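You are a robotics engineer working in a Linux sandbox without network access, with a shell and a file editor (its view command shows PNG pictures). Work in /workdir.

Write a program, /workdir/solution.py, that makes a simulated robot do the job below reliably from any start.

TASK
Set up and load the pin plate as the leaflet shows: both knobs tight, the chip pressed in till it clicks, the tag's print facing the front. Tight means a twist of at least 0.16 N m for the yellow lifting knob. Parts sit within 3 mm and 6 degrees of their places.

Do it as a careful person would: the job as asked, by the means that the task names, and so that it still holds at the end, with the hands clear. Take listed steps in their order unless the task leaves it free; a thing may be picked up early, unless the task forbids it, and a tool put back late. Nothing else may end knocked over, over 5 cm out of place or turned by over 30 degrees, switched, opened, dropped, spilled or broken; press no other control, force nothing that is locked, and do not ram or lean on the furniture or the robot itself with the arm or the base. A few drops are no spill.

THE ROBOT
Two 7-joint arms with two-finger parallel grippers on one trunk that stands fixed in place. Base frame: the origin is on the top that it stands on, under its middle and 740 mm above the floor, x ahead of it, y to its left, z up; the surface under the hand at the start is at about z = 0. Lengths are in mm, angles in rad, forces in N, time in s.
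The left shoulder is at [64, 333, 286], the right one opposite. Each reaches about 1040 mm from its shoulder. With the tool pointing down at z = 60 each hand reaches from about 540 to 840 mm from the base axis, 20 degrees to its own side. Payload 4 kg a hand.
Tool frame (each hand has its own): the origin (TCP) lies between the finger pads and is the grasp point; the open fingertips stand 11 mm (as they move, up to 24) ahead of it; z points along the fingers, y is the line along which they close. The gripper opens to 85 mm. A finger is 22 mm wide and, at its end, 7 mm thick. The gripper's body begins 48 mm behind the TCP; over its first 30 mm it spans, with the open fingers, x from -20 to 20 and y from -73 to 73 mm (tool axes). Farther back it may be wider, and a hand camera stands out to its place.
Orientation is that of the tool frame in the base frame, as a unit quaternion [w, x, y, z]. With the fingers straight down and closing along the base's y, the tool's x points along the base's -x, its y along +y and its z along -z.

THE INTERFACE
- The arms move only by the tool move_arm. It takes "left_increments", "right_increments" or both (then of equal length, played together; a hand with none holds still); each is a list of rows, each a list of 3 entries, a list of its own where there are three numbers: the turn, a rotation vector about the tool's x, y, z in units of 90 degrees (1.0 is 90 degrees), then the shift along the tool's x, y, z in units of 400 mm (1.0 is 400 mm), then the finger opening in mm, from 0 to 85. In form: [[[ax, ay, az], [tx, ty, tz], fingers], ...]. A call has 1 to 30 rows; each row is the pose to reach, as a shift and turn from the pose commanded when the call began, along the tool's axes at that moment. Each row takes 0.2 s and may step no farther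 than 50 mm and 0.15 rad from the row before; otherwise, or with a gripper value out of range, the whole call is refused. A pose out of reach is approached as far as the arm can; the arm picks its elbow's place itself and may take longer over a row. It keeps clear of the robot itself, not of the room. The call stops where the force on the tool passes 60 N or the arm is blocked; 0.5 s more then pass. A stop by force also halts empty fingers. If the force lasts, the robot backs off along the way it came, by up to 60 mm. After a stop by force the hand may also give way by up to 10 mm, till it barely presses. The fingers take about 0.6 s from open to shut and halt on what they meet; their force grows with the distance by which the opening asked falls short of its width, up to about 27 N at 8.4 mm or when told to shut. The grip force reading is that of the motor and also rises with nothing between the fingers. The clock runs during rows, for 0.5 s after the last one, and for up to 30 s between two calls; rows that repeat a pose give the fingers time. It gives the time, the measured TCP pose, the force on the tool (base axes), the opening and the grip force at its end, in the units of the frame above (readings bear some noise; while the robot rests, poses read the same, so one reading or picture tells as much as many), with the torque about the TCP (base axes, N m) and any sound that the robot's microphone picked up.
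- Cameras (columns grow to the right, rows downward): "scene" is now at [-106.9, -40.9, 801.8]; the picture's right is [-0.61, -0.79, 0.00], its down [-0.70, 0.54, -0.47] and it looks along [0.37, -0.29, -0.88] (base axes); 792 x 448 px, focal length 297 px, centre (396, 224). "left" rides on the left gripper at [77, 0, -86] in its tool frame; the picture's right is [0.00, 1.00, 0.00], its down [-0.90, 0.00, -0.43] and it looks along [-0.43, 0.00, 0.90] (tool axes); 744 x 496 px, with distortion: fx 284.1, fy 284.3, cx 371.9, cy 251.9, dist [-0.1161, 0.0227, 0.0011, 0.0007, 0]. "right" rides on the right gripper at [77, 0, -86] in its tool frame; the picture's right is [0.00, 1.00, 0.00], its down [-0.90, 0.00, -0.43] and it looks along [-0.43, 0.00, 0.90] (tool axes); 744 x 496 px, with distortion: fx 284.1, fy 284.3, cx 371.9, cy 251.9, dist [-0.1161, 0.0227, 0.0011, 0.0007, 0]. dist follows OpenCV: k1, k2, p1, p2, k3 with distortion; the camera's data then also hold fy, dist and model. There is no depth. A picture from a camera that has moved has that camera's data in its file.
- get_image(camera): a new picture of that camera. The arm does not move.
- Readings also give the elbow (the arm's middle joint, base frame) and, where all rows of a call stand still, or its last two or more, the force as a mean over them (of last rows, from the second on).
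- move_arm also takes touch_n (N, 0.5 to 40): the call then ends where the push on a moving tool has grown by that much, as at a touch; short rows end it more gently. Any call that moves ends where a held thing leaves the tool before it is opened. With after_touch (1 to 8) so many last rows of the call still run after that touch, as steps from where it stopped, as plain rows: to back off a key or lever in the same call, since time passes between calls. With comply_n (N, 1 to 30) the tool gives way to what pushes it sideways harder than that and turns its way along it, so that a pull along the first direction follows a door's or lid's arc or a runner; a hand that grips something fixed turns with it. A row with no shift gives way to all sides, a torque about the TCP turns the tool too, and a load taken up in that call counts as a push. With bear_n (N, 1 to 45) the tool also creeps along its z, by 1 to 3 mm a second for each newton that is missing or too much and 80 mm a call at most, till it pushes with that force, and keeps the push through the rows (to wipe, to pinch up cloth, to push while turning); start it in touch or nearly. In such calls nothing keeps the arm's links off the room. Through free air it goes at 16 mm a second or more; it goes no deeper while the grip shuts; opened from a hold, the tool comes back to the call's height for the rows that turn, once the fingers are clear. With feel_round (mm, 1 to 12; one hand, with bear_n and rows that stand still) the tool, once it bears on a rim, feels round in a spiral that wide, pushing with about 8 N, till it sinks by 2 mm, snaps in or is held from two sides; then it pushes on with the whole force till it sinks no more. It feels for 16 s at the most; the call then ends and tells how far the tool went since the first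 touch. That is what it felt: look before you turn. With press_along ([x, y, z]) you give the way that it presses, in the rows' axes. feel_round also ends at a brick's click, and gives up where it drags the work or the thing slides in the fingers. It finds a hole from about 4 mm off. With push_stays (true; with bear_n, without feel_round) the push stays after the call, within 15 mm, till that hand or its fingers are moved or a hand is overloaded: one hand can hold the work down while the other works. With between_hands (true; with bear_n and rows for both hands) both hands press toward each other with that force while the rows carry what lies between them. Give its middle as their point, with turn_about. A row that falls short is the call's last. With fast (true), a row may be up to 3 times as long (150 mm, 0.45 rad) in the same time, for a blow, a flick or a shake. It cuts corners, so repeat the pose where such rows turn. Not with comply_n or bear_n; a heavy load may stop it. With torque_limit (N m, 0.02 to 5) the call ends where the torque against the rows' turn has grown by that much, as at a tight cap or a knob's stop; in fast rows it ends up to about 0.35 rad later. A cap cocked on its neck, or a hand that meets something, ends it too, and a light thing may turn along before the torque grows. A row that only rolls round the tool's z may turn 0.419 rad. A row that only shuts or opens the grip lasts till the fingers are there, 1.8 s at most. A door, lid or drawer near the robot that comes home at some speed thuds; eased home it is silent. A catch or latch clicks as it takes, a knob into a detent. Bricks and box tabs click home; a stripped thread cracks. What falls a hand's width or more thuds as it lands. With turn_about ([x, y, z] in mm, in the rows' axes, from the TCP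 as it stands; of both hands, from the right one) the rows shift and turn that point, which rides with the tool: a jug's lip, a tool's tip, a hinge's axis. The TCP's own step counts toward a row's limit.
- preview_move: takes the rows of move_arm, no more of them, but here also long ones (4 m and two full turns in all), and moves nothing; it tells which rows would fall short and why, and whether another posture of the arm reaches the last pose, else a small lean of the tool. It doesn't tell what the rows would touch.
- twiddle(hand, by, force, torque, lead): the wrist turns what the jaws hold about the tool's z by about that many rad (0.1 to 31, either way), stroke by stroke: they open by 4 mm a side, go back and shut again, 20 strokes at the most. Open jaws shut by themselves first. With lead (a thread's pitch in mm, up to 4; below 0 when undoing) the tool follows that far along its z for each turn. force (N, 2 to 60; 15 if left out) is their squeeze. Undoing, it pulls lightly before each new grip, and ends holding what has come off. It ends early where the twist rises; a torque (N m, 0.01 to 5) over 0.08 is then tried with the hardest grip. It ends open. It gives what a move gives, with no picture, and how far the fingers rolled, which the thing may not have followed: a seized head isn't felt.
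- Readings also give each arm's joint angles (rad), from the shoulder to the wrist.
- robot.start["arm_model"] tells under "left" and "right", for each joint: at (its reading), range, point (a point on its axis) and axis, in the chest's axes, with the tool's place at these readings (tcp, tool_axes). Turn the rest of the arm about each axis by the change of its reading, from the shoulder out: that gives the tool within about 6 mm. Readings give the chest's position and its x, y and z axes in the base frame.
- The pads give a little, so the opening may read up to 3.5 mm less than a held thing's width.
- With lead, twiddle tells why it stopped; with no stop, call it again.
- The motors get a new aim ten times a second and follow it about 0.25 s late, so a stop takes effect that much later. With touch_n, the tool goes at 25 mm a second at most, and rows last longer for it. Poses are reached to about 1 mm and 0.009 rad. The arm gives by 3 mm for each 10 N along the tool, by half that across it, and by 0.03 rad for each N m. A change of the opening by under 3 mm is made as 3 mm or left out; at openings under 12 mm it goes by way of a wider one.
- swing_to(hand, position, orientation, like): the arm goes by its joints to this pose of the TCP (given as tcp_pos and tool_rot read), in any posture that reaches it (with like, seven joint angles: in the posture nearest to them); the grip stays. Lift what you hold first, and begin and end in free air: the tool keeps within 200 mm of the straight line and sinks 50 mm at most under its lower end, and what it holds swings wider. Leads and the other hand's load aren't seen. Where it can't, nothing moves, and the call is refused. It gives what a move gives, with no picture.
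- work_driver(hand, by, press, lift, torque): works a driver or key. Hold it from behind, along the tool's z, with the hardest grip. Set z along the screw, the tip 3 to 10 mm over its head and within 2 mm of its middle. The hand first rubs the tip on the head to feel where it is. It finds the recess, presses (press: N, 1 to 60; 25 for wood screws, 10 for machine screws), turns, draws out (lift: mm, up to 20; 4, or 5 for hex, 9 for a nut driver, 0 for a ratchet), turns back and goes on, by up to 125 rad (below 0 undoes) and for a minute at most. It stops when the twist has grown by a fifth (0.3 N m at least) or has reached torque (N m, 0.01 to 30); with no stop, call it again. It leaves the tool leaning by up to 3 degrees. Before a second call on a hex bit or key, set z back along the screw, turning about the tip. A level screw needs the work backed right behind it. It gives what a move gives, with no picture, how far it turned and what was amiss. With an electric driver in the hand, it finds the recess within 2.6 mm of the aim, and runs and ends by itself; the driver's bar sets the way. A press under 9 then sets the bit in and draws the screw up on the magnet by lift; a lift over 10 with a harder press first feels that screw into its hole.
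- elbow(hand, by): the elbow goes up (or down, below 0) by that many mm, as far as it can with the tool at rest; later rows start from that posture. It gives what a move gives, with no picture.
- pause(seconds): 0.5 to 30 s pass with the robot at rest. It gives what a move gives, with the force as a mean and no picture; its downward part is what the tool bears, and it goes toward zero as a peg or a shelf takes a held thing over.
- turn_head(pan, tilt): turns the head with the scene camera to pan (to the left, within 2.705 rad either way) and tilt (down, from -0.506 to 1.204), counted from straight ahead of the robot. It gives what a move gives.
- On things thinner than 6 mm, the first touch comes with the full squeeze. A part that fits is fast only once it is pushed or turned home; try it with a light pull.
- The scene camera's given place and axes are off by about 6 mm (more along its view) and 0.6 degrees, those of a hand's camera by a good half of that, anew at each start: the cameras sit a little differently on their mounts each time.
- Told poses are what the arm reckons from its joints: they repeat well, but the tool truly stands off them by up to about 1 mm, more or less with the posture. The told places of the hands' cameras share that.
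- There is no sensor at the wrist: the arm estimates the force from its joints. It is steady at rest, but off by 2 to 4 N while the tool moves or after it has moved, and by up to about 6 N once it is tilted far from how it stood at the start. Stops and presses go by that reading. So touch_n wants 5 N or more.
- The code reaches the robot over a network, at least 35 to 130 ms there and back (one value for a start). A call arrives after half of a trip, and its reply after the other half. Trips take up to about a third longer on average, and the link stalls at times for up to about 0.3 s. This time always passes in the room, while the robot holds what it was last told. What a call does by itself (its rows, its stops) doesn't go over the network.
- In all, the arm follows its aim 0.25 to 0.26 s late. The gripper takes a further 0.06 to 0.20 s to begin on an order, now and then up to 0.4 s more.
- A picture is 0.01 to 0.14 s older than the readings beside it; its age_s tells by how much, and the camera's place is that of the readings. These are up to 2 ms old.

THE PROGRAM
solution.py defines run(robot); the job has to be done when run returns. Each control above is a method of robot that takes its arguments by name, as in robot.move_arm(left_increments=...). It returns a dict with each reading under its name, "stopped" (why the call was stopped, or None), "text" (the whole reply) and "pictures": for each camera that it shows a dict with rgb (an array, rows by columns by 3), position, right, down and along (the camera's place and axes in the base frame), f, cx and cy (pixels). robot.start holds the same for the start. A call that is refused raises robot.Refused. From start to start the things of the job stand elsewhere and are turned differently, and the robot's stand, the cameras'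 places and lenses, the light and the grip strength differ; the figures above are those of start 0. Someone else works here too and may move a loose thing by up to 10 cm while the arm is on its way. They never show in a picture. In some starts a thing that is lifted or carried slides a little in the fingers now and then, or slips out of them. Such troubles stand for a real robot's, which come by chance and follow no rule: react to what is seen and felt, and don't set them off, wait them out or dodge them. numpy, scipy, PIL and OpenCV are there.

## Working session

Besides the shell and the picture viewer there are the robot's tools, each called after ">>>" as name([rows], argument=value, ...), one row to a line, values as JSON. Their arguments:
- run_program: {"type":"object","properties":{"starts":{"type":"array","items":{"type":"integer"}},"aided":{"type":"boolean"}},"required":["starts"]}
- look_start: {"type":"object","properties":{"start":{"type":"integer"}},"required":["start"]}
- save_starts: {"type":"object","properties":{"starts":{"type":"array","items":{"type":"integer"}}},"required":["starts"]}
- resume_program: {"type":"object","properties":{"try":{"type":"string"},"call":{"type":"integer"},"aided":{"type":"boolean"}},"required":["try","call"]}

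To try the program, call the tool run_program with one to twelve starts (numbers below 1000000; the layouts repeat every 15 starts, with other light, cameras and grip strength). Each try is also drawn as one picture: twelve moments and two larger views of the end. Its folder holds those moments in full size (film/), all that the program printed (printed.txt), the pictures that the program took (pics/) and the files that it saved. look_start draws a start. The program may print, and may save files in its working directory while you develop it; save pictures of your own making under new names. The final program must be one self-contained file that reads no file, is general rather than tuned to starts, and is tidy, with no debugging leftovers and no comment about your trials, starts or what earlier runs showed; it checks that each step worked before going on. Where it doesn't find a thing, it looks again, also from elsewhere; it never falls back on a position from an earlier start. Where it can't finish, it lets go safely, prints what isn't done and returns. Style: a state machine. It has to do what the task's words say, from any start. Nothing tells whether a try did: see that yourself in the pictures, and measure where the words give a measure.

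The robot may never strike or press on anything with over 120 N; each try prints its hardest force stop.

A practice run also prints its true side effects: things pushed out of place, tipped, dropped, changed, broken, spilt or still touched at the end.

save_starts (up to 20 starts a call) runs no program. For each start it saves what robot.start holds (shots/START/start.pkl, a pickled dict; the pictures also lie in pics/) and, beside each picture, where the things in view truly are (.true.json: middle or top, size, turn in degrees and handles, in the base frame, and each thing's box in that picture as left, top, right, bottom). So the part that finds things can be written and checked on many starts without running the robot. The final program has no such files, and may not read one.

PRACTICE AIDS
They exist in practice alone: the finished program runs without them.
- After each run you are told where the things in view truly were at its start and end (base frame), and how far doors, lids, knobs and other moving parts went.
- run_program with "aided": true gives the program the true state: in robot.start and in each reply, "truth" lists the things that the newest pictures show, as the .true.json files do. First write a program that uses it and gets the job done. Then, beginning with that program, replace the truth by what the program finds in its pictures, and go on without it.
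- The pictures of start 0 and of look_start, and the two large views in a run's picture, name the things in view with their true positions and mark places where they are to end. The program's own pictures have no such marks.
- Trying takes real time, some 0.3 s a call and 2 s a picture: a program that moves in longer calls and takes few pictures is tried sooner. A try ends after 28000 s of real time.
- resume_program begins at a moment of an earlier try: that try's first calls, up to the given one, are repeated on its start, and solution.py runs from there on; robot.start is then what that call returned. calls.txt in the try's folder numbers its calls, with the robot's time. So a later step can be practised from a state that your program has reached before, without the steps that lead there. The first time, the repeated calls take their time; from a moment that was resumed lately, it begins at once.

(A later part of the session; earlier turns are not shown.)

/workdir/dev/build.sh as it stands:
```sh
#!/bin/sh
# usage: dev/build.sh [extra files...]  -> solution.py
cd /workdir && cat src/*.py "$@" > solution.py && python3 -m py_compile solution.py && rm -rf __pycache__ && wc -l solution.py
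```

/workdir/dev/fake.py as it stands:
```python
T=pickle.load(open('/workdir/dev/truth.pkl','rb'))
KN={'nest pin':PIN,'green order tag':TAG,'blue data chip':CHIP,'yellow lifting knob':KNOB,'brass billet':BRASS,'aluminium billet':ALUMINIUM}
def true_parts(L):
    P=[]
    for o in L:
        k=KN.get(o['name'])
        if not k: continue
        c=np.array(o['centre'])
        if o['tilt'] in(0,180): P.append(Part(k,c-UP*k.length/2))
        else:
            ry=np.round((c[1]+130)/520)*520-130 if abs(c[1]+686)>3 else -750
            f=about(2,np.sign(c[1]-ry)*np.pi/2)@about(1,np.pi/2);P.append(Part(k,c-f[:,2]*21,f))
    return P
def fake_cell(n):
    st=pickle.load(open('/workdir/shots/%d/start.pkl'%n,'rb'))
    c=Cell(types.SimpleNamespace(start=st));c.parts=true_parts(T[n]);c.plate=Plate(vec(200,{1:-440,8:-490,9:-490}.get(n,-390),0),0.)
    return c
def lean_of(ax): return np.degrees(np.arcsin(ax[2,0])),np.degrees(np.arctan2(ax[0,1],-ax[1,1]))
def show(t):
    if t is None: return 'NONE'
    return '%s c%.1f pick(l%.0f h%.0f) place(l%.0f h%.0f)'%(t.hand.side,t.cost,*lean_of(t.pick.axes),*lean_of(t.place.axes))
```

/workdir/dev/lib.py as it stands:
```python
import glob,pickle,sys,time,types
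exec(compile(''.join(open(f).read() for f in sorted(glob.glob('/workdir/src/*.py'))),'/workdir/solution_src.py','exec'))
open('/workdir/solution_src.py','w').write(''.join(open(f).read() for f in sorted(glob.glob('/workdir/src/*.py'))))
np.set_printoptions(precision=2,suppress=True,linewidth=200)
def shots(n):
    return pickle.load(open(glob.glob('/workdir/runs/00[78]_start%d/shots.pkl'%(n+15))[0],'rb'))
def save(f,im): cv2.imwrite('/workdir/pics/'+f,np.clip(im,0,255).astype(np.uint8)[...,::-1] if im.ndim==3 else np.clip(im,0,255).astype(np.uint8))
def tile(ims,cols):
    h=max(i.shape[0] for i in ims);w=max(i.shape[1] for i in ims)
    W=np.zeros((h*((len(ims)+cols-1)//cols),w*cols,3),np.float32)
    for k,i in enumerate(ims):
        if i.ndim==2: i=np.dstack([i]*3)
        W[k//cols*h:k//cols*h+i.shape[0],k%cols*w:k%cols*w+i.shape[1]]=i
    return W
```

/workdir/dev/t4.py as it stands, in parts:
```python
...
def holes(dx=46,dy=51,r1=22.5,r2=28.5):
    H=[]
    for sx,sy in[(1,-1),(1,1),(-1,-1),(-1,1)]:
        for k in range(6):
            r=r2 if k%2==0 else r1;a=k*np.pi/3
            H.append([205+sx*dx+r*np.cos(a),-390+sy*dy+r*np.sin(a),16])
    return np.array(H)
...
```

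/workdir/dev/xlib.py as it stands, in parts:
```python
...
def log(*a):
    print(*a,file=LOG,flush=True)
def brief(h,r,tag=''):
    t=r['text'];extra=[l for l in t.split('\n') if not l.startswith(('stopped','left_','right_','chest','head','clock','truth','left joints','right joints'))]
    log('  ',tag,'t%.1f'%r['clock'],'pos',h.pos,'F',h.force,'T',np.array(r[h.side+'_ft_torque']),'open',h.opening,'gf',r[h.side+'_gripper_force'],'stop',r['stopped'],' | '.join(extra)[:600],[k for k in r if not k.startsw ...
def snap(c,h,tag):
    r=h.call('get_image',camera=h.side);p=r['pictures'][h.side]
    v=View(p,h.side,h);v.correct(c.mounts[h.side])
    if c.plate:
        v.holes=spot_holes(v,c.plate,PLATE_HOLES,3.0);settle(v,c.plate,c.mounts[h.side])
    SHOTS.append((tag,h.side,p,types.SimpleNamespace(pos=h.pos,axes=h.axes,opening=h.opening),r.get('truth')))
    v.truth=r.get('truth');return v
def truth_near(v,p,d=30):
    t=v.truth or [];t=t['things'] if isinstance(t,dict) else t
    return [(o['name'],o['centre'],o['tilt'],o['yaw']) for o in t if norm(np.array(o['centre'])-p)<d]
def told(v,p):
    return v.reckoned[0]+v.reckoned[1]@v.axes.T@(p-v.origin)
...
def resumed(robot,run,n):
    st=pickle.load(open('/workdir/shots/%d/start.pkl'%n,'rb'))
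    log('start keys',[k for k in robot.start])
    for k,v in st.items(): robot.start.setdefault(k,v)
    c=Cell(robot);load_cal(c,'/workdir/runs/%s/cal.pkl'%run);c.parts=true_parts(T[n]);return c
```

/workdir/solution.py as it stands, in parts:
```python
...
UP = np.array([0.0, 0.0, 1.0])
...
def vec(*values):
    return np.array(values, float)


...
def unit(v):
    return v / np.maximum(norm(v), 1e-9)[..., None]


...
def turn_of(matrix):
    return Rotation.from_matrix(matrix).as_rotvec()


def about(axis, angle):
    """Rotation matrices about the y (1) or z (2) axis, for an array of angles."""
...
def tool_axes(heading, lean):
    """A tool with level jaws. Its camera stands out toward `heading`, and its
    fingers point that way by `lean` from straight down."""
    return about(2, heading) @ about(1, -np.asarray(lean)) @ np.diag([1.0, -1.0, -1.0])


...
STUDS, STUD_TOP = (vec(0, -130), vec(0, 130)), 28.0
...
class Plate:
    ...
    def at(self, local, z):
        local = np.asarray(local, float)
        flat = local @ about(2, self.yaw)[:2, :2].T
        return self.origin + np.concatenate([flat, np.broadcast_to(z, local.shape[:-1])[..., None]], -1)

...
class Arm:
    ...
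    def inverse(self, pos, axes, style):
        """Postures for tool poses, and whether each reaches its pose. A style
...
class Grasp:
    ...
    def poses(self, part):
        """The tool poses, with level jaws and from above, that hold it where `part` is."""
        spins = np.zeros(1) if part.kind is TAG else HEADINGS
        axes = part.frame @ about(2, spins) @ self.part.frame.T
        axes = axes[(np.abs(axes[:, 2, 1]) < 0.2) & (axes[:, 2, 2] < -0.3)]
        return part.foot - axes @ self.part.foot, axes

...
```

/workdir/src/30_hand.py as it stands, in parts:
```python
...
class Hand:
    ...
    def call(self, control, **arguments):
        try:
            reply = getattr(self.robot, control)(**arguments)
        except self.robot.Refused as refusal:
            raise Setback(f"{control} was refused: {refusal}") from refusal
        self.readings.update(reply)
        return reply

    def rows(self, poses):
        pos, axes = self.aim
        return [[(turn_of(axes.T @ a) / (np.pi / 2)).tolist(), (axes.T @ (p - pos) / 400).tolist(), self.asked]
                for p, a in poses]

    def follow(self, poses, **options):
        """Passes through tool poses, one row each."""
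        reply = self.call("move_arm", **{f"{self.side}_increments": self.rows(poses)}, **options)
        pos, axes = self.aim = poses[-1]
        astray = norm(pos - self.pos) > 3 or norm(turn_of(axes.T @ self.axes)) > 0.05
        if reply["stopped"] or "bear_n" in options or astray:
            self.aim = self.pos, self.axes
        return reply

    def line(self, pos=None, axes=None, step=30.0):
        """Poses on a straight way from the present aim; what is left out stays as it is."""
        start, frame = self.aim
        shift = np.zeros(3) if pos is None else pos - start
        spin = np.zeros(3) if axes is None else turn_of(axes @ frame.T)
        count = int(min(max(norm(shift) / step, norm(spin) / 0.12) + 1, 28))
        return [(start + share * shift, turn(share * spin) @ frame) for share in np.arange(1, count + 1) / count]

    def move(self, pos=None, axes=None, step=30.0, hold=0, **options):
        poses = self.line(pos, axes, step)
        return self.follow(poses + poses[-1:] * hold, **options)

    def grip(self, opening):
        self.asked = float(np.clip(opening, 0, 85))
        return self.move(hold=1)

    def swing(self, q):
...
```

View /workdir/pics/m.png

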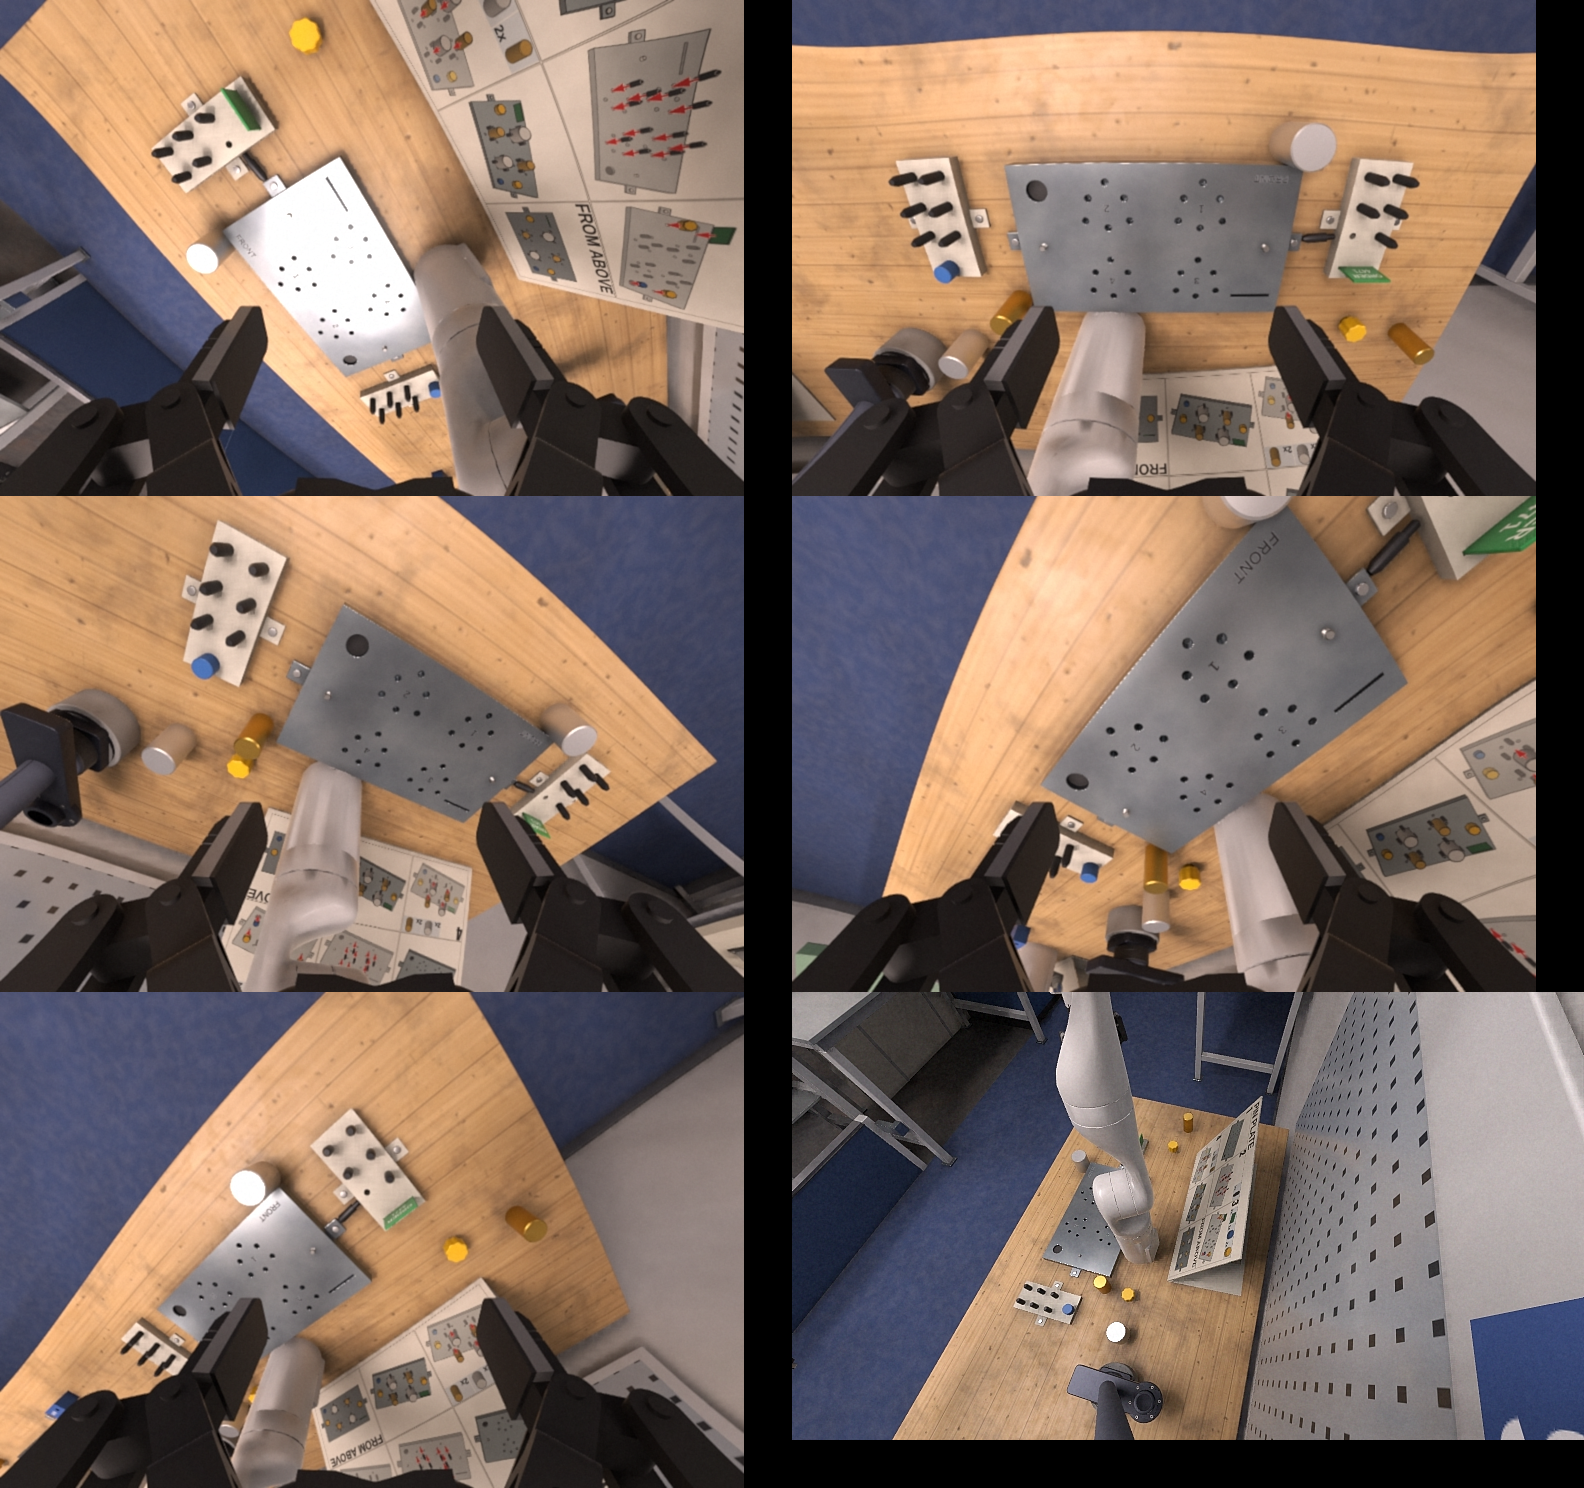

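```bash
cd /workdir; cat runs/0{09,10,11,12,13,14}*/log.txt | grep -v 'stop None  \[\]' | grep -E ' stop ' | sed -E 's/^ *([a-z0-9 ]+) t[0-9.]+ pos.* stop /\1 :: /' | sed -E 's/-?[0-9]+(\.[0-9]+)?/N/g' | sort | uniq -c | sort -rn | cut -c1-700 | head -50
```

```text
     17 step :: None stops so far: N, the hardest at N N ['stops so far']
      9 downN :: None right joints allow a turn about the tool's z of: [N, N]
      9 downN :: None left joints allow a turn about the tool's z of: [N, N]
      8 twiddle :: None fingers rolled: N | strokes: N ['fingers rolled', 'strokes']
      6 pause :: None 
      6 liftN :: None right joints allow a turn about the tool's z of: [N, N]
      6 liftN :: None left joints allow a turn about the tool's z of: [N, N]
      6 insert :: stopped in row N (left hand): the force on the tool changed by as much as was asked; the commanded pose now lies on the row's line, as far along as the tool got  []
      4 insert :: stopped in row N (right hand): the force on the tool changed by as much as was asked; the commanded pose now lies on the row's line, as far along as the tool got  []
      3 up :: None right joints allow a turn about the tool's z of: [N, N]
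      3 up :: None left joints allow a turn about the tool's z of: [N, N]
      3 touch top :: stopped in row N (left hand): the force on the tool changed by as much as was asked; the commanded pose now lies on the row's line, as far along as the tool got  []
      3 open :: None right joints allow a turn about the tool's z of: [N, N]
      3 open :: None left joints allow a turn about the tool's z of: [N, N]
      3 insert :: stopped in row N (right hand): the force on the tool changed by as much as was asked; the commanded pose now lies on the row's line, as far along as the tool got right joints allow a turn about the tool's z of: [N, N] | stopped in row N (right hand): the force on the tool changed by as much as was asked; the commanded pose now lies on the row's line, as far along as the tool got
      3 grip :: None right joints allow a turn about the tool's z of: [N, N]
      3 grip :: None left joints allow a turn about the tool's z of: [N, N]
      3 feel :: None the left tool went since the first touch: [N, N, N] ['the left tool went since the first touch']
      2 twiddle :: the twist at the wrist rose to the torque asked for fingers rolled: N | strokes: N ['fingers rolled', 'strokes']
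      2 press top N :: None heard: snap ['heard']
      2 insert :: stopped in row N (left hand): the force on the tool changed by as much as was asked; the commanded pose now lies on the row's line, as far along as the tool got left joints allow a turn about the tool's z of: [N, N] | stopped in row N (left hand): the force on the tool changed by as much as was asked; the commanded pose now lies on the row's line, as far along as the tool got
      2 feel :: stopped in row N (right hand): it sank and bears again, or is held from two sides; the commanded pose is now the measured one the right tool went since the first touch: [N, N, N] ['the right tool went since the first touch']
      2 feel :: stopped in row N (left hand): it sank and bears again, or is held from two sides; the commanded pose is now the measured one left joints allow a turn about the tool's z of: [N, N] | the left tool went since the first touch: [N, N, N] | stopped in row N (left hand): it sank and bears again, or is held from two sides; the commanded pose is now the measured one
      1 twiddle :: the jaws are shut, and hold nothing fingers rolled: N | strokes: N | stopped: the jaws are shut, and hold nothing ['fingers rolled', 'strokes']
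      1 twiddle :: the grip shut on nothing fingers rolled: N | strokes: N ['fingers rolled', 'strokes']
      1 touch top :: stopped in row N (left hand): the force on the tool changed by as much as was asked; the commanded pose now lies on the row's line, as far along as the tool got stopped in row N (left hand): the force on the tool changed by as much as was asked; the commanded pose now lies on the row's line, as far along as the tool got []
      1 step :: stopped in row N (right hand): the force on the tool passed its limit at N N (the readings are from after the stop); the commanded pose is now the measured one stops so far: N, the hardest at N N ['stops so far']
      1 open :: None stops so far: N, the hardest at N N ['stops so far']
      1 insert :: stopped in row N (left hand): the force on the tool changed by as much as was asked; the commanded pose now lies on the row's line, as far along as the tool got stopped in row N (left hand): the force on the tool changed by as much as was asked; the commanded pose now lies on the row's line, as far along as the tool got []
      1 insert :: None left joints allow a turn about the tool's z of: [N, N]
      1 feel :: stopped in row N (right hand): it sank and bears again, or is held from two sides; the commanded pose is now the measured one right joints allow a turn about the tool's z of: [N, N] | the right tool went since the first touch: [N, N, N] | stopped in row N (right hand): it sank and bears again, or is held from two sides; the commanded pose is now the measured one
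      1 feel :: stopped in row N (left hand): it sank and bears again, or is held from two sides; the commanded pose is now the measured one the left tool went since the first touch: [N, N, N] | stopped in row N (left hand): it sank and bears again, or is held from two sides; the commanded pose is now the measured one ['the left tool went since the first touch']
      1 feel :: None the right tool went since the first touch: [N, N, N] ['the right tool went since the first touch']
      1 back :: None left hand out of reach, approached as far as the arm can: row N (row N: the arm would meet the robot's body; short by N mm and N rad) []
      1    tighten N tN pos [ N N   N] F [ N  N N] T [N  N  N] open N gf N stop stopped in row N (left hand): the torque grew by the amount asked; the commanded pose is now the measured one  []
      1    stroke N tN pos [ N N   N] F [N N.  N] T [N N N] open N gf N stop stopped in row N (left hand): the torque grew by the amount asked; the commanded pose is now the measured one  []
      1    stroke N tN pos [ N N   N. ] F [ N N N] T [ N  N N] open N gf N stop stopped in row N (left hand): the torque grew by the amount asked; the commanded pose is now the measured one  []
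```

```bash
cd /workdir; cat > dev/v2.py <<'E'
exec(open('/workdir/dev/lib.py').read());exec(open('/workdir/dev/fake.py').read())
for n in range(15):
    print(n,' '.join('%s(%d,%d,%d%s)'%(o['name'].split()[-2][:3]+o['name'].split()[-1][:1],*o['centre'],'' if o['tilt']==0 else ' T%d'%o['tilt']) for o in T[n] if o['name'] in KN and (o['name']!='nest pin' or o['tilt'])), [ (o['name'],o['centre'],o['yaw']) for o in T[n] if 'leaf' in o['name']])
print(set(o['name'] for n in range(15) for o in T[n]))
E
python3 dev/v2.py
```

```text
0 brab(343,-739,30) alub(286,40,30) alub(-38,-703,30) brab(344,-316,30) ordt(170,-650,27) lifk(50,-654,15) lifk(29,-158,15) datc(106,-133,10 T180) [('leaflet', [-145.0, -371.0, 133.0], 96.0)]
1 brab(196,-832,30) alub(357,-253,30) alub(1,-846,30) brab(44,-413,30) lifk(90,-729,15) lifk(39,-234,15) datc(174,-175,26) [('leaflet', [-126.0, -488.0, 133.0], 87.0)]
2 nesp(207,-594,6 T90) brab(47,-774,30) alub(31,-107,30) alub(317,-537,30) brab(110,-203,30) ordt(170,-650,27) lifk(69,-676,15) lifk(42,-199,15) datc(168,-126,26) []
3 brab(4,-665,30) alub(251,5,30) alub(142,-773,30) brab(76,-226,30) ordt(170,-650,27) lifk(36,-604,15) lifk(11,-200,15) datc(179,-125,26) []
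4 brab(279,-774,30) alub(357,-246,30) alub(363,-687,30) brab(332,-57,30) ordt(170,-650,27) lifk(16,-510,15) lifk(32,-135,15) datc(172,-137,26) []
5 nesp(294,-715,6 T90) brab(157,-776,30) alub(340,-293,30) alub(8,-784,30) brab(142,13,30) ordt(170,-650,27) lifk(43,-560,15) lifk(56,-152,15) datc(176,-124,26) [('leaflet', [-125.0, -467.0, 133.0], 95.0)]
6 brab(334,-534,30) alub(48,-204,30) alub(108,-724,30) brab(318,-292,30) ordt(170,-650,27) lifk(33,-532,15) lifk(93,-118,15) datc(170,-124,26) []
7 nesp(297,-197,6 T90) brab(338,-772,30) alub(83,-237,30) alub(145,-812,30) brab(344,-230,30) ordt(170,-650,27) lifk(85,-526,15) lifk(-40,-186,15) datc(172,-130,26) []
8 brab(175,-835,30) alub(152,-130,30) alub(113,-692,30) brab(53,-424,30) ordt(170,-750,27) lifk(7,-745,15) lifk(78,-228,15) datc(162,-231,26) []
9 nesp(272,-686,6 T90) brab(126,-668,30) alub(179,-92,30) alub(51,-595,30) brab(85,-518,30) ordt(170,-750,27) lifk(67,-751,15) lifk(94,-215,15) datc(171,-230,26) []
10 brab(240,-770,30) alub(152,74,30) alub(65,-418,30) brab(328,-21,30) ordt(170,-650,27) lifk(44,-617,15) lifk(135,-214,15) []
11 brab(161,-847,30) alub(298,11,30) alub(61,-422,30) brab(332,-71,30) ordt(170,-650,27) lifk(87,-668,15) lifk(56,-193,15) datc(175,-116,26) []
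12 brab(313,-446,30) alub(19,-201,30) alub(111,-781,30) brab(90,72,30) ordt(170,-650,27) lifk(117,-665,15) lifk(90,-161,15) datc(96,-122,10 T180) []
13 brab(344,-493,30) alub(253,-5,30) alub(257,-781,30) brab(160,38,30) ordt(170,-650,27) lifk(32,-558,15) lifk(105,-193,15) datc(175,-149,26) []
14 brab(113,-749,30) alub(355,-196,30) alub(83,-565,30) brab(126,37,30) ordt(170,-650,27) lifk(-1,-608,15) lifk(65,-143,15) datc(172,-130,26) []
{'nest pin', 'blue soft jaw', 'leaflet', 'blue data chip', 'aluminium billet', 'brass billet', 'drive block', 'green order tag', 'yellow lifting knob'}
```

```bash
cd /workdir; ls runs/014_start15; head -5 runs/014_start15/calls.txt; grep -n -i -m3 -B3 'twiddle' runs/011_start15/calls.txt | cut -c1-160 | tail -20; grep -n twiddle runs/011_start15/calls.txt | cut -c1-100; grep -n 'joints allow' runs/011_start15/log.txt | head -5 | cut -c1-330; grep -n pause runs/014_start15/calls.txt | head -3
```

```text
calls.txt
film
film.png
log.txt
pics
printed.txt
shots.pkl
solution.py
1 3.4 s swing_to
2 5.3 s swing_to
3 5.4 s get_image
4 8.9 s swing_to
5 9.0 s get_image
67-67 105.0 s get_image
68-68 106.5 s move_arm
69-69 106.6 s get_image
70:70 170.6 s twiddle
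71-71 170.7 s get_image
72:72 251.2 s twiddle
--
118-118 327.5 s get_image
119-119 328.9 s move_arm
120-120 328.9 s get_image
121:121 399.1 s twiddle
70:70 170.6 s twiddle
72:72 251.2 s twiddle
121:121 399.1 s twiddle
123:123 462.5 s twiddle
125:125 532.7 s twiddle
121:121 330.0 s pause
```

```bash
cd /workdir; python3 - <<'E'
s=open('src/30_hand.py').read()
old=s[s.index('    def follow('):s.index('    def line(')]
new='''    def follow(self, poses, **options):
        """Passes through tool poses, one row each. Rows count from the pose last
        commanded, so `aim` has to keep step with that."""
        start = self.aim[0]
        reply = self.call("move_arm", **{f"{self.side}_increments": self.rows(poses)}, **options)
        self.aim = poses[-1]
        if "row's line" in (reply["stopped"] or ""):
            way = unit(poses[-1][0] - start)
            self.aim = start + way * (way @ (self.pos - start)), poses[-1][1]
        elif reply["stopped"] or "bear_n" in options or "out of reach" in reply["text"]:
            self.aim = self.pos, self.axes
        return reply

'''
open('src/30_hand.py','w').write(s.replace(old,new))
E
cat > dev/x3.py <<'E'
def roll(h,angle,lead=0.,step=.4,**k):
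    pos,axes=h.aim;n=int(abs(angle)/step)+1
    return h.follow([(pos-UP*lead*a/(2*np.pi),about(2,-a)@axes) for a in np.linspace(0,angle,n+1)[1:]],**k)
def tw(h,n=4):
    return np.array([(h.call('pause',seconds=.5),h.twist)[1] for k in range(n)])
def run(robot):
  try:
    c=resumed(robot,'011_start15',0);h=c.hands['right'];h.asked=0.
    stud=c.plate.at(STUDS[0],0)
    brief(h,roll(h,2.,1.25),'first')
    brief(h,h.move(h.aim[0]+4*UP),'pull');brief(h,h.move(h.aim[0]-4*UP),'unpull')
    brief(h,h.grip(42),'open');h.move(h.aim[0]+50*UP)
    pos=stud+58.5*UP;axes=tool_axes(np.radians(90),0.)
    q,ok=h.arm.inverse(pos+50*UP,axes,vec(0,1,1));log(q,ok,h.joints);h.swing(q)
    def look(tag):
        v=snap(c,h,tag);log('   truth',truth_near(v,stud+40*UP));return v
    v=look('above');bias=told(v,stud+40*UP)-stud-40*UP;log('bias',bias,len(v.holes[0]))
    r=h.move(pos+bias,axes);brief(h,r,'down');log(r['text'],{k:v for k,v in r.items() if 'allow' in k})
    for k in range(15):
        brief(h,h.grip(26.5),'shut')
        brief(h,roll(h,np.pi,1.25*(k<11)),'stroke');log('   twist',tw(h),'aim',h.aim[0],np.round(turn_of(h.axes@h.aim[1].T),3),h.joints)
        brief(h,h.grip(40),'open');look('stroke');log('   twist',tw(h),np.round(turn_of(h.axes@h.aim[1].T),3))
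        brief(h,roll(h,-np.pi),'back')
    brief(h,h.grip(0),'shut hard')
    for k in range(24):
        brief(h,roll(h,.03 if k<8 else .06),'step');log('   twist',tw(h,3),np.round(turn_of(h.axes@h.aim[1].T),3))
    brief(h,h.grip(40),'open');look('end')
  finally: pickle.dump(SHOTS,open('shots.pkl','wb'))
E
dev/build.sh dev/fake.py dev/xlib.py dev/x3.py; sed -i '0,/^import itertools/s//import itertools,pickle,types/' solution.py; head -12 solution.py | grep import
```

```text
1008 solution.py
import itertools,pickle,types
from dataclasses import dataclass, field
import cv2
import numpy as np
from scipy.ndimage import map_coordinates
from scipy.optimize import least_squares
```

>>> resume_program(try="runs/011_start15", call=120, aided=true)

```text
start 15: the program ran to its end; ended at 698 s after 302 calls; force stops 0; side effects: none; picture: runs/015_start15/film.png
truly, at the start (base frame, mm): nest pin middle [286.0, -668.0, 25.0], turned 90.0 degrees; nest pin middle [286.0, -632.0, 25.0], turned 90.0 degrees; nest pin middle [250.0, -668.0, 25.0], turned 90.0 degrees; nest pin middle [286.0, -148.0, 25.0], turned 90.0 degrees; nest pin middle [286.0, -112.0, 25.0], turned 90.0 degrees; nest pin middle [250.0, -148.0, 25.0], turned 90.0 degrees; nest pin middle [250.0, -632.0, 25.0], turned 90.0 degrees; nest pin middle [214.0, -668.0, 25.0], turned 90.0 degrees; nest pin middle [214.0, -632.0, 25.0], turned 90.0 degrees; nest pin middle [250.0, -112.0, 25.0], turned 90.0 degrees; nest pin middle [214.0, -148.0, 25.0], turned 90.0 degrees; nest pin middle [214.0, -112.0, 25.0], turned 90.0 degrees; brass billet middle [343.0, -739.0, 30.0], turned 109.0 degrees; aluminium billet middle [286.0, 40.0, 30.0], turned -28.0 degrees; aluminium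 billet middle [-38.0, -703.0, 30.0], turned 36.0 degrees; brass billet middle [344.0, -316.0, 30.0], turned 36.0 degrees
truly, at the end (base frame, mm): nest pin middle [286.0, -668.0, 25.0], turned 90.0 degrees; nest pin middle [286.0, -632.0, 25.0], turned 90.0 degrees; nest pin middle [250.0, -668.0, 25.0], turned 90.0 degrees; nest pin middle [286.0, -148.0, 25.0], turned 90.0 degrees; nest pin middle [286.0, -112.0, 25.0], turned 90.0 degrees; nest pin middle [250.0, -148.0, 25.0], turned 90.0 degrees; nest pin middle [250.0, -632.0, 25.0], turned 90.0 degrees; nest pin middle [214.0, -668.0, 25.0], turned 90.0 degrees; nest pin middle [214.0, -632.0, 25.0], turned 90.0 degrees; nest pin middle [250.0, -112.0, 25.0], turned 90.0 degrees; nest pin middle [214.0, -148.0, 25.0], turned 90.0 degrees; nest pin middle [214.0, -112.0, 25.0], turned 90.0 degrees; aluminium billet middle [286.0, 40.0, 30.0], turned -28.0 degrees; aluminium billet middle [-38.0, -703.0, 30.0], turned 36.0 degrees; brass billet middle [344.0, -316.0, 30.0], turned 36.0 degrees; green order tag middle [132.0, -512.0, 31.0], turned 90.0 degrees
```

```bash
cd /workdir; cut -c1-230 runs/015_start15/log.txt | grep -v -E '^(left|right|chest|head|clock|truth)' | sed 's/stop None  \[\]//' | head -190
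```

```text
start keys ['stopped', 'text', 'clock', 'left_tcp_pos', 'left_tool_rot', 'left_contact_force', 'left_ft_torque', 'left_opening', 'left_gripper_force', 'left_joint angles', 'left_elbow', 'right_tcp_pos', 'right_tool_rot', 'right_co
   first t330.9 pos [ 199.8 -520.4   57.8] F [ 1.4  2.8 -7.4] T [-0.01  0.28  0.06] open 30.3 gf 44.1 
   pull t331.7 pos [ 199.8 -520.4   57.8] F [  1.9   1.9 -20.8] T [ 0.02  0.26 -0.01] open 30.3 gf 44.4 
   unpull t332.5 pos [ 199.8 -520.4   57.8] F [ 0.9  3.3 -9.8] T [ 0.05  0.26 -0.01] open 30.3 gf 44.6 
   open t334.5 pos [ 199.9 -520.6   57.8] F [ 2.   0.1 -2. ] T [0.03 0.19 0.03] open 42.5 gf 0.0 
[-0.94  0.22  0.    2.44 -0.    0.48  2.51] True [-1.17  0.23 -0.26  2.44  0.12  0.48 -0.93]
   truth [('yellow lifting knob', [200.0, -520.0, 41.0], 0, -73.0)]
bias [ 0.07 -0.6   0.11] 12
   down t347.2 pos [ 200.9 -521.1   58.2] F [ 2.4 -0.2 -1.5] T [-0.04  0.28  0.02] open 42.5 gf 0.0 
   shut t348.5 pos [ 200.1 -520.3   57.7] F [ 1.1  1.6 -1.3] T [0.04 0.31 0.01] open 29.2 gf 17.2 
   stroke t351.3 pos [ 199.9 -520.2   57.1] F [ 0.   2.7 -1.7] T [ 0.1   0.16 -0.01] open 29.6 gf 16.7 
   twist [-0.01 -0.01 -0.01 -0.01] aim [ 200.78 -521.06   57.57] [ 0. -0. -0.] [-0.26  0.54  0.94  2.53 -1.04  0.5   0.53]
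   open t357.1 pos [ 200.7 -520.9   57.3] F [ 1.7  0.6 -2.3] T [-0.1   0.31 -0.06] open 40.3 gf 0.0 
   truth [('yellow lifting knob', [200.0, -520.0, 41.0], 0, 106.0)]
   twist [-0.05 -0.05 -0.06 -0.05] [ 0. -0. -0.]
   back t364.1 pos [ 201.1 -520.4   57.6] F [ 1.3  0.  -1.6] T [-0.03  0.22 -0.09] open 40.3 gf 0.1 
   shut t365.4 pos [ 200.  -520.4   57.6] F [ 0.   2.8 -1.3] T [-0.16  0.23 -0.13] open 29.2 gf 16.0 
   stroke t368.1 pos [ 200.  -520.2   57.1] F [-0.6  0.5 -0.1] T [ 0.17  0.12 -0.08] open 29.2 gf 15.6 
   twist [-0.06 -0.1  -0.04 -0.07] aim [ 200.78 -521.06   56.94] [0. 0. 0.] [-0.42  0.46  0.68  2.53 -0.87  0.38  0.32]
   open t373.7 pos [ 200.8 -521.5   57. ] F [ 1.6 -1.2  0.3] T [ 0.11  0.22 -0.02] open 40.3 gf 0.1 
   truth [('yellow lifting knob', [200.0, -520.0, 40.0], 0, -74.0)]
   twist [-0.03 -0.02 -0.02 -0.03] [0. 0. 0.]
   back t380.7 pos [ 200.8 -521.1   56.8] F [ 2.5 -0.9 -1.8] T [ 0.    0.35 -0.09] open 40.3 gf 0.0 
   shut t382.1 pos [ 200.1 -520.8   56.9] F [-0.4 -1.4 -1.3] T [ 0.07  0.43 -0.05] open 29.2 gf 16.3 
   stroke t384.6 pos [ 200.  -519.6   56.5] F [-1.1  2.2 -1.6] T [-0.02  0.24 -0.05] open 29.2 gf 15.9 
   twist [-0.09 -0.09 -0.08 -0.1 ] aim [ 200.78 -521.06   56.32] [ 0.01 -0.   -0.  ] [-0.49  0.45  0.6   2.52 -0.82  0.35  0.26]
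   open t390.7 pos [ 200.  -519.6   56.5] F [ 2.6  0.7 -2. ] T [-0.15  0.38 -0.11] open 40.3 gf 0.0 
   truth [('yellow lifting knob', [200.0, -520.0, 40.0], 0, 106.0)]
   twist [-0.1  -0.11 -0.11 -0.1 ] [ 0.01 -0.   -0.  ]
   back t397.7 pos [ 200.6 -521.3   56.4] F [1.4 0.6 0.6] T [-0.16  0.22 -0.06] open 40.3 gf 0.0 
   shut t399.1 pos [ 200.  -521.2   56.6] F [-2.4 -0.9  0.8] T [-0.11  0.1  -0.06] open 29.2 gf 17.2 
   stroke t401.7 pos [ 200.1 -519.5   55.9] F [-0.9  1.4 -0.8] T [0.25 0.06 0.04] open 29.2 gf 18.0 
   twist [0.02 0.02 0.01 0.  ] aim [ 200.78 -521.06   55.69] [0. 0. 0.] [-0.5   0.45  0.58  2.53 -0.8   0.34  0.24]
   open t407.2 pos [ 201.2 -521.4   56. ] F [ 1.1 -0.4 -1.8] T [ 0.01  0.16 -0.09] open 40.3 gf 0.0 
   truth [('yellow lifting knob', [200.0, -520.0, 39.0], 0, -74.0)]
   twist [-0.09 -0.09 -0.09 -0.09] [0. 0. 0.]
   back t414.1 pos [ 201.1 -521.4   56.1] F [ 1.6 -1.3 -1.2] T [ 0.05  0.24 -0.12] open 40.3 gf 0.0 
   shut t415.2 pos [ 199.9 -521.2   56. ] F [-0.7 -2.7 -0.6] T [ 0.1   0.22 -0.11] open 29.2 gf 17.3 
   stroke t417.8 pos [ 200.  -519.3   55.4] F [-2.5  2.7 -1.4] T [ 0.   -0.28 -0.11] open 29.2 gf 17.5 
   twist [-0.1  -0.09 -0.08 -0.1 ] aim [ 200.78 -521.06   55.07] [ 0.  0. -0.] [-0.55  0.44  0.51  2.52 -0.74  0.31  0.16]
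   open t423.6 pos [ 200.  -519.3   55.4] F [ 0.6  0.2 -1.2] T [ 0.02 -0.08 -0.14] open 40.3 gf 0.0 
   truth [('yellow lifting knob', [200.0, -520.0, 38.0], 0, 105.0)]
   twist [-0.15 -0.14 -0.15 -0.14] [ 0.  0. -0.]
   back t430.6 pos [ 200.9 -521.2   55.3] F [ 1.1 -1.2 -1.2] T [ 0.17  0.17 -0.06] open 40.3 gf 0.0 
   shut t431.7 pos [ 200.1 -521.1   55.3] F [-1.2 -3.5 -1.1] T [ 0.35  0.14 -0.03] open 29.2 gf 16.7 
   stroke t434.2 pos [ 200.1 -519.3   54.7] F [-0.1  0.6  0.6] T [ 0.34  0.17 -0.03] open 29.2 gf 16.8 
   twist [-0.02 -0.02 -0.02 -0.03] aim [ 200.78 -521.06   54.44] [ 0.01 -0.    0.  ] [-0.61  0.43  0.43  2.52 -0.68  0.29  0.1 ]
   open t439.7 pos [ 201.2 -521.    54.6] F [ 2.  -2.2 -0.8] T [ 0.2   0.25 -0.17] open 40.3 gf 0.1 
   truth [('yellow lifting knob', [200.0, -520.0, 38.0], 0, -75.0)]
   twist [-0.17 -0.17 -0.17 -0.16] [ 0.01 -0.    0.01]
   back t446.6 pos [ 200.4 -521.    54.4] F [ 0.8 -0.1 -1.4] T [-0.07  0.07 -0.07] open 40.3 gf 0.1 
   shut t447.7 pos [ 199.8 -520.5   54.6] F [-0.7  2.1  0.4] T [-0.18  0.12 -0.1 ] open 29.2 gf 17.5 
   stroke t450.3 pos [ 199.9 -520.1   53.6] F [-1.1  1.1 -1.8] T [ 0.16  0.33 -0.1 ] open 29.2 gf 18.3 
   twist [-0.08 -0.11 -0.09 -0.1 ] aim [ 200.78 -521.06   53.82] [ 0.  0. -0.] [-0.59  0.44  0.45  2.52 -0.69  0.29  0.11]
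   open t456.6 pos [ 200.  -520.1   53.6] F [ 2.1 -0.2 -1.9] T [ 0.02  0.29 -0.08] open 40.0 gf 0.1 
   truth [('yellow lifting knob', [200.0, -520.0, 37.0], 0, 105.0)]
   twist [-0.08 -0.08 -0.08 -0.08] [ 0.    0.   -0.01]
   back t463.5 pos [ 200.2 -521.2   54. ] F [ 2.4  0.2 -0.1] T [-0.11  0.23 -0.07] open 40.0 gf 0.1 
   shut t464.7 pos [ 199.9 -521.    54.2] F [-1.1 -0.4 -0.2] T [-0.03  0.15 -0.03] open 29.2 gf 17.3 
   stroke t467.2 pos [ 199.9 -519.7   53.7] F [-0.3  3.9 -0.9] T [-0.23  0.38  0.  ] open 29.2 gf 17.0 
   twist [-0.03 -0.03 -0.02 -0.05] aim [ 200.78 -521.06   53.19] [ 0.01 -0.   -0.  ] [-0.64  0.43  0.39  2.52 -0.65  0.28  0.07]
   open t473.1 pos [ 199.9 -519.8   53.7] F [ 2.8  1.2 -1.3] T [-0.24  0.45 -0.02] open 40.0 gf 0.1 
   truth [('yellow lifting knob', [200.0, -520.0, 36.0], 0, -75.0)]
   twist [-0.02 -0.02 -0.02 -0.02] [ 0.01 -0.   -0.  ]
   back t479.9 pos [ 200.9 -520.5   53.5] F [ 2.3 -1.2 -1. ] T [0.17 0.24 0.  ] open 40.3 gf 0.0 
   shut t481.1 pos [ 200.2 -520.5   53.5] F [-0.7 -2.2 -0.6] T [0.19 0.33 0.  ] open 29.2 gf 16.3 
   stroke t483.6 pos [ 199.9 -519.9   53. ] F [-1.5  1.4  0.3] T [0.05 0.17 0.  ] open 29.2 gf 16.4 
   twist [-0.01 -0.05 -0.05 -0.05] aim [ 200.78 -521.06   52.57] [ 0.01 -0.   -0.  ] [-0.65  0.43  0.39  2.52 -0.65  0.27  0.07]
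   open t489.4 pos [ 199.9 -520.    53. ] F [ 1.8 -0.4 -0.9] T [ 0.07  0.27 -0.08] open 40.3 gf 0.1 
   truth [('yellow lifting knob', [200.0, -520.0, 36.0], 0, 104.0)]
   twist [-0.07 -0.07 -0.08 -0.08] [ 0.01 -0.   -0.  ]
   back t496.3 pos [ 200.6 -520.9   53. ] F [ 1.8 -1.3 -0.9] T [0.21 0.23 0.  ] open 40.3 gf 0.0 
   shut t497.6 pos [ 200.  -520.8   53.2] F [-0.9 -1.5 -0.7] T [ 0.17  0.37 -0.06] open 29.2 gf 17.0 
   stroke t500.2 pos [ 200.  -520.1   52.4] F [ 0.4  1.5 -0.6] T [-0.06  0.52  0.26] open 29.6 gf 16.9 
   twist [0.24 0.23 0.19 0.15] aim [ 200.78 -521.06   51.94] [0.   0.   0.01] [-0.65  0.43  0.38  2.52 -0.64  0.26  0.05]
   open t505.7 pos [ 200.5 -521.    52.2] F [ 1.6  1.  -1.7] T [-0.09  0.29 -0.12] open 40.3 gf 0.2 
   truth [('yellow lifting knob', [200.0, -520.0, 35.0], 0, -73.0)]
   twist [-0.11 -0.11 -0.13 -0.12] [ 0.  0. -0.]
   back t512.6 pos [ 200.4 -521.4   52. ] F [ 1.2 -0.2 -1.5] T [-0.06  0.24 -0.07] open 40.3 gf 0.0 
   shut t514.1 pos [ 199.9 -521.4   52.2] F [-0.9 -2.4 -0.7] T [ 0.    0.24 -0.07] open 29.6 gf 16.4 
   stroke t517.0 pos [ 200.1 -520.7   51.4] F [-4.2 -1.  -0.9] T [ 0.19 -0.02  0.08] open 29.2 gf 17.0 
   twist [ 0.06 -0.04 -0.04 -0.03] aim [ 200.78 -521.06   51.32] [-0. -0. -0.] [-0.67  0.44  0.36  2.53 -0.64  0.25  0.04]
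   open t523.0 pos [ 200.1 -520.7   51.4] F [ 0.5 -1.4 -1.6] T [ 0.15  0.   -0.17] open 40.0 gf 0.1 
   truth [('yellow lifting knob', [200.0, -520.0, 35.0], 0, -75.0)]
   twist [-0.17 -0.17 -0.17 -0.17] [-0. -0. -0.]
   back t529.9 pos [ 201.  -520.9   51.7] F [-0.2  0.2  1.1] T [-0.06 -0.05 -0.07] open 40.0 gf 0.1 
   shut t531.3 pos [ 200.  -521.1   52.2] F [-3.5 -0.4  1.1] T [-0.01 -0.09 -0.09] open 29.2 gf 16.5 
   stroke t534.3 pos [ 200.  -523.3   51.5] F [-5.  -3.2 -2.1] T [-0.08 -0.06  0.17] open 29.2 gf 17.4 
   twist [0.16 0.19 0.16 0.16] aim [ 200.78 -521.06   51.32] [-0.01 -0.   -0.01] [-0.65  0.44  0.38  2.52 -0.67  0.25  0.07]
   open t540.2 pos [ 199.9 -523.3   51.5] F [-0.6  0.2 -1.9] T [-0.07 -0.1   0.04] open 40.0 gf 0.0 
   truth [('yellow lifting knob', [200.0, -520.0, 35.0], 0, -75.0)]
   twist [0.04 0.04 0.04 0.04] [-0.01 -0.   -0.01]
   back t547.0 pos [ 201.2 -521.    51.5] F [-0.2  0.  -0.7] T [-0.05  0.03 -0.04] open 40.0 gf 0.1 
   shut t548.4 pos [ 200.1 -521.    51.7] F [-2.8 -0.8 -0.1] T [ 0.07  0.06 -0.08] open 29.2 gf 16.2 
   stroke t551.5 pos [ 200.  -523.3   51.6] F [-3.9 -2.7  0.1] T [-0.04  0.02  0.02] open 29.2 gf 17.2 
   twist [-0.02 -0.03  0.01 -0.02] aim [ 200.78 -521.06   51.32] [-0.01 -0.   -0.01] [-0.66  0.44  0.37  2.52 -0.65  0.25  0.05]
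   open t557.4 pos [ 199.9 -523.4   51.6] F [ 0.6 -0.1 -0.2] T [-0.02  0.04 -0.22] open 40.0 gf 0.0 
   truth [('yellow lifting knob', [200.0, -520.0, 35.0], 0, -75.0)]
   twist [-0.22 -0.21 -0.21 -0.21] [-0.01 -0.   -0.01]
   back t564.4 pos [ 201.  -521.3   52.1] F [ 1.2  1.1 -1.1] T [-0.11  0.11 -0.07] open 40.0 gf 0.0 
   shut t565.6 pos [ 199.9 -521.1   52.1] F [-1.1 -0.5 -1. ] T [-0.16  0.23  0.03] open 29.2 gf 17.0 
   stroke t568.7 pos [ 199.7 -525.4   51.6] F [-3.1 -6.3 -1. ] T [-0.05  0.24  0.06] open 29.2 gf 17.8 
   twist [0.07 0.04 0.04 0.04] aim [ 200.78 -521.06   51.32] [-0.01  0.   -0.01] [-0.67  0.44  0.37  2.52 -0.65  0.25  0.05]
   open t574.7 pos [ 199.7 -525.5   51.6] F [ 1.2 -0.3 -0.8] T [ 0.05  0.2  -0.08] open 40.0 gf 0.1 
   truth [('yellow lifting knob', [200.0, -520.0, 35.0], 0, -75.0)]
   twist [-0.08 -0.08 -0.08 -0.08] [-0.01 -0.   -0.01]
   back t581.6 pos [ 200.9 -521.1   51.5] F [ 1.2 -0.4 -0.5] T [ 0.15  0.15 -0.17] open 40.0 gf 0.1 
   shut t583.0 pos [ 200.  -521.    51.6] F [-1.6 -0.5 -0.6] T [-0.02  0.14 -0.1 ] open 29.2 gf 16.6 
   stroke t586.0 pos [ 200.1 -522.5   51.4] F [-1.7 -3.2 -1. ] T [0.07 0.36 0.07] open 29.2 gf 17.6 
   twist [0.05 0.06 0.05 0.03] aim [ 200.78 -521.06   51.32] [-0.    0.   -0.01] [-0.65  0.44  0.38  2.52 -0.65  0.25  0.05]
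   open t592.1 pos [ 200.1 -522.5   51.4] F [ 1.2  0.1 -2. ] T [ 0.    0.08 -0.11] open 40.0 gf 0.1 
   truth [('yellow lifting knob', [200.0, -520.0, 35.0], 0, -75.0)]
   twist [-0.12 -0.12 -0.11 -0.11] [-0.    0.   -0.01]
   back t599.0 pos [ 201.1 -520.8   52. ] F [ 1.   0.4 -1.6] T [-0.2   0.2   0.01] open 40.0 gf 0.0 
   shut hard t600.4 pos [ 199.9 -520.8   52.1] F [-1.8 -0.4 -0.3] T [-0.06  0.22 -0.03] open 29.2 gf 45.0 
   step t601.2 pos [ 199.9 -520.7   52. ] F [-2.9 -0.9  1. ] T [0.2  0.29 0.64] open 29.2 gf 44.9 
   twist [0.66 0.57 0.57] [0.   0.01 0.02]
   step t605.3 pos [ 199.8 -520.8   52. ] F [-4.2 -1.3  0.6] T [0.1  0.21 0.92] open 29.6 gf 45.1 
   twist [0.88 0.77 0.74] [0.   0.   0.02]
   step t609.3 pos [ 199.9 -521.    51.9] F [-4.5 -1.6 -0.9] T [0.06 0.1  0.96] open 29.6 gf 44.6 
   twist [0.9  0.82 0.79] [0.   0.   0.03]
   step t613.3 pos [ 199.8 -521.    51.8] F [-4.8 -0.9 -1.3] T [-0.01 -0.01  0.94] open 29.6 gf 44.5 
   twist [0.88 0.82 0.76] [0.   0.01 0.03]
   step t617.5 pos [ 199.8 -521.2   51.7] F [-5.2 -1.3 -0.5] T [ 0.03 -0.02  0.79] open 30.0 gf 44.0 
   twist [0.78 0.68 0.67] [0.   0.01 0.03]
   step t621.6 pos [ 199.7 -521.    51.6] F [-5.1 -1.2 -1.1] T [0.03 0.19 0.74] open 30.0 gf 45.1 
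   twist [0.7  0.56 0.52] [ 0.   -0.    0.02]
   step t625.6 pos [ 199.9 -521.1   51.5] F [-4.5 -1.9  0.2] T [0.09 0.17 0.78] open 30.0 gf 44.8 
   twist [0.74 0.63 0.68] [0.   0.   0.02]
   step t629.5 pos [ 199.9 -521.2   51.4] F [-4.2 -2.1 -0.1] T [0.13 0.27 0.75] open 30.3 gf 44.9 
   twist [0.7  0.66 0.51] [0.   0.01 0.02]
   step t633.6 pos [ 199.8 -521.1   51.2] F [-3.4 -1.8  0.7] T [0.11 0.28 0.61] open 30.3 gf 44.4 
   twist [0.58 0.56 0.62] [-0.    0.    0.02]
   step t637.6 pos [ 199.7 -521.2   51.1] F [-3.1 -2.  -0.7] T [0.18 0.31 0.55] open 30.0 gf 44.6 
   twist [0.56 0.51 0.56] [-0.    0.    0.02]
   step t641.6 pos [ 199.5 -521.3   50.8] F [-3.4 -2.1 -0.7] T [0.17 0.15 0.43] open 30.0 gf 45.0 
   twist [0.44 0.41 0.31] [0.   0.   0.01]
   step t645.6 pos [ 199.3 -521.4   50.8] F [-4.7 -3.6 -0.2] T [0.01 0.28 0.29] open 29.6 gf 44.2 
   twist [0.24 0.19 0.19] [-0.    0.    0.01]
   step t649.5 pos [ 199.4 -521.    50.8] F [-3.1 -1.3 -0.9] T [0.14 0.21 0.5 ] open 29.2 gf 44.6 
   twist [0.5  0.57 0.47] [0.   0.   0.02]
   step t653.5 pos [ 199.8 -520.6   50.9] F [-3.1 -1.9 -0.8] T [0.36 0.15 0.82] open 29.6 gf 44.3 
   twist [0.76 0.71 0.73] [0.   0.   0.02]
   step t657.6 pos [ 200.  -520.4   50.9] F [-3.4 -2.7 -0.8] T [0.15 0.16 0.79] open 30.0 gf 45.1 
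   twist [0.78 0.74 0.7 ] [-0.    0.    0.03]
   step t661.6 pos [ 199.6 -520.7   50.8] F [-3.5 -2.9 -0.6] T [0.14 0.25 0.7 ] open 30.0 gf 45.3 
   twist [0.66 0.65 0.66] [0.   0.   0.02]
   step t665.6 pos [ 200.1 -520.2   50.8] F [-1.8 -1.3 -1.6] T [0.19 0.33 0.59] open 30.3 gf 44.9 
   twist [0.58 0.48 0.44] [-0.    0.    0.02]
   step t669.6 pos [ 200.  -520.4   50.8] F [-0.5 -0.5 -2.6] T [0.07 0.3  0.63] open 30.3 gf 44.8 
   twist [0.6  0.59 0.5 ] [0.01 0.   0.02]
   step t673.6 pos [ 200.  -520.3   50.8] F [-3.2 -1.5 -2.5] T [0.05 0.06 0.44] open 30.0 gf 44.6 
   twist [0.38 0.39 0.39] [0.   0.   0.01]
   step t677.6 pos [ 199.8 -520.5   50.8] F [-1.8  0.1 -3.2] T [0.04 0.13 0.38] open 30.0 gf 44.5 
   twist [0.34 0.33 0.32] [-0.   -0.    0.01]
   step t681.6 pos [ 200.3 -520.1   50.9] F [-0.9  0.5 -2.6] T [0.12 0.11 0.33] open 29.6 gf 45.1 
   twist [0.3  0.3  0.27] [0.   0.   0.01]
   step t685.5 pos [ 200.6 -519.9   51.1] F [-2.1 -0.1 -2.1] T [0.06 0.02 0.6 ] open 29.2 gf 44.4 
   twist [0.55 0.53 0.54] [0.   0.   0.02]
   step t689.5 pos [ 200.1 -520.2   51.1] F [-2.8 -0.1 -1.4] T [ 0.05 -0.04  0.78] open 29.6 gf 45.1 
   twist [0.71 0.66 0.68] [0.   0.   0.03]
   step t693.5 pos [ 200.1 -520.2   51. ] F [-1.6  0.5 -0.3] T [0.11 0.21 0.77] open 30.0 gf 45.2 
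   twist [0.77 0.73 0.74] [0.   0.   0.03]
   open t698.3 pos [ 200.8 -521.1   51.9] F [ 1.3 -0.4 -0.8] T [ 0.11  0.07 -0.14] open 40.0 gf 0.0 
   truth []
```

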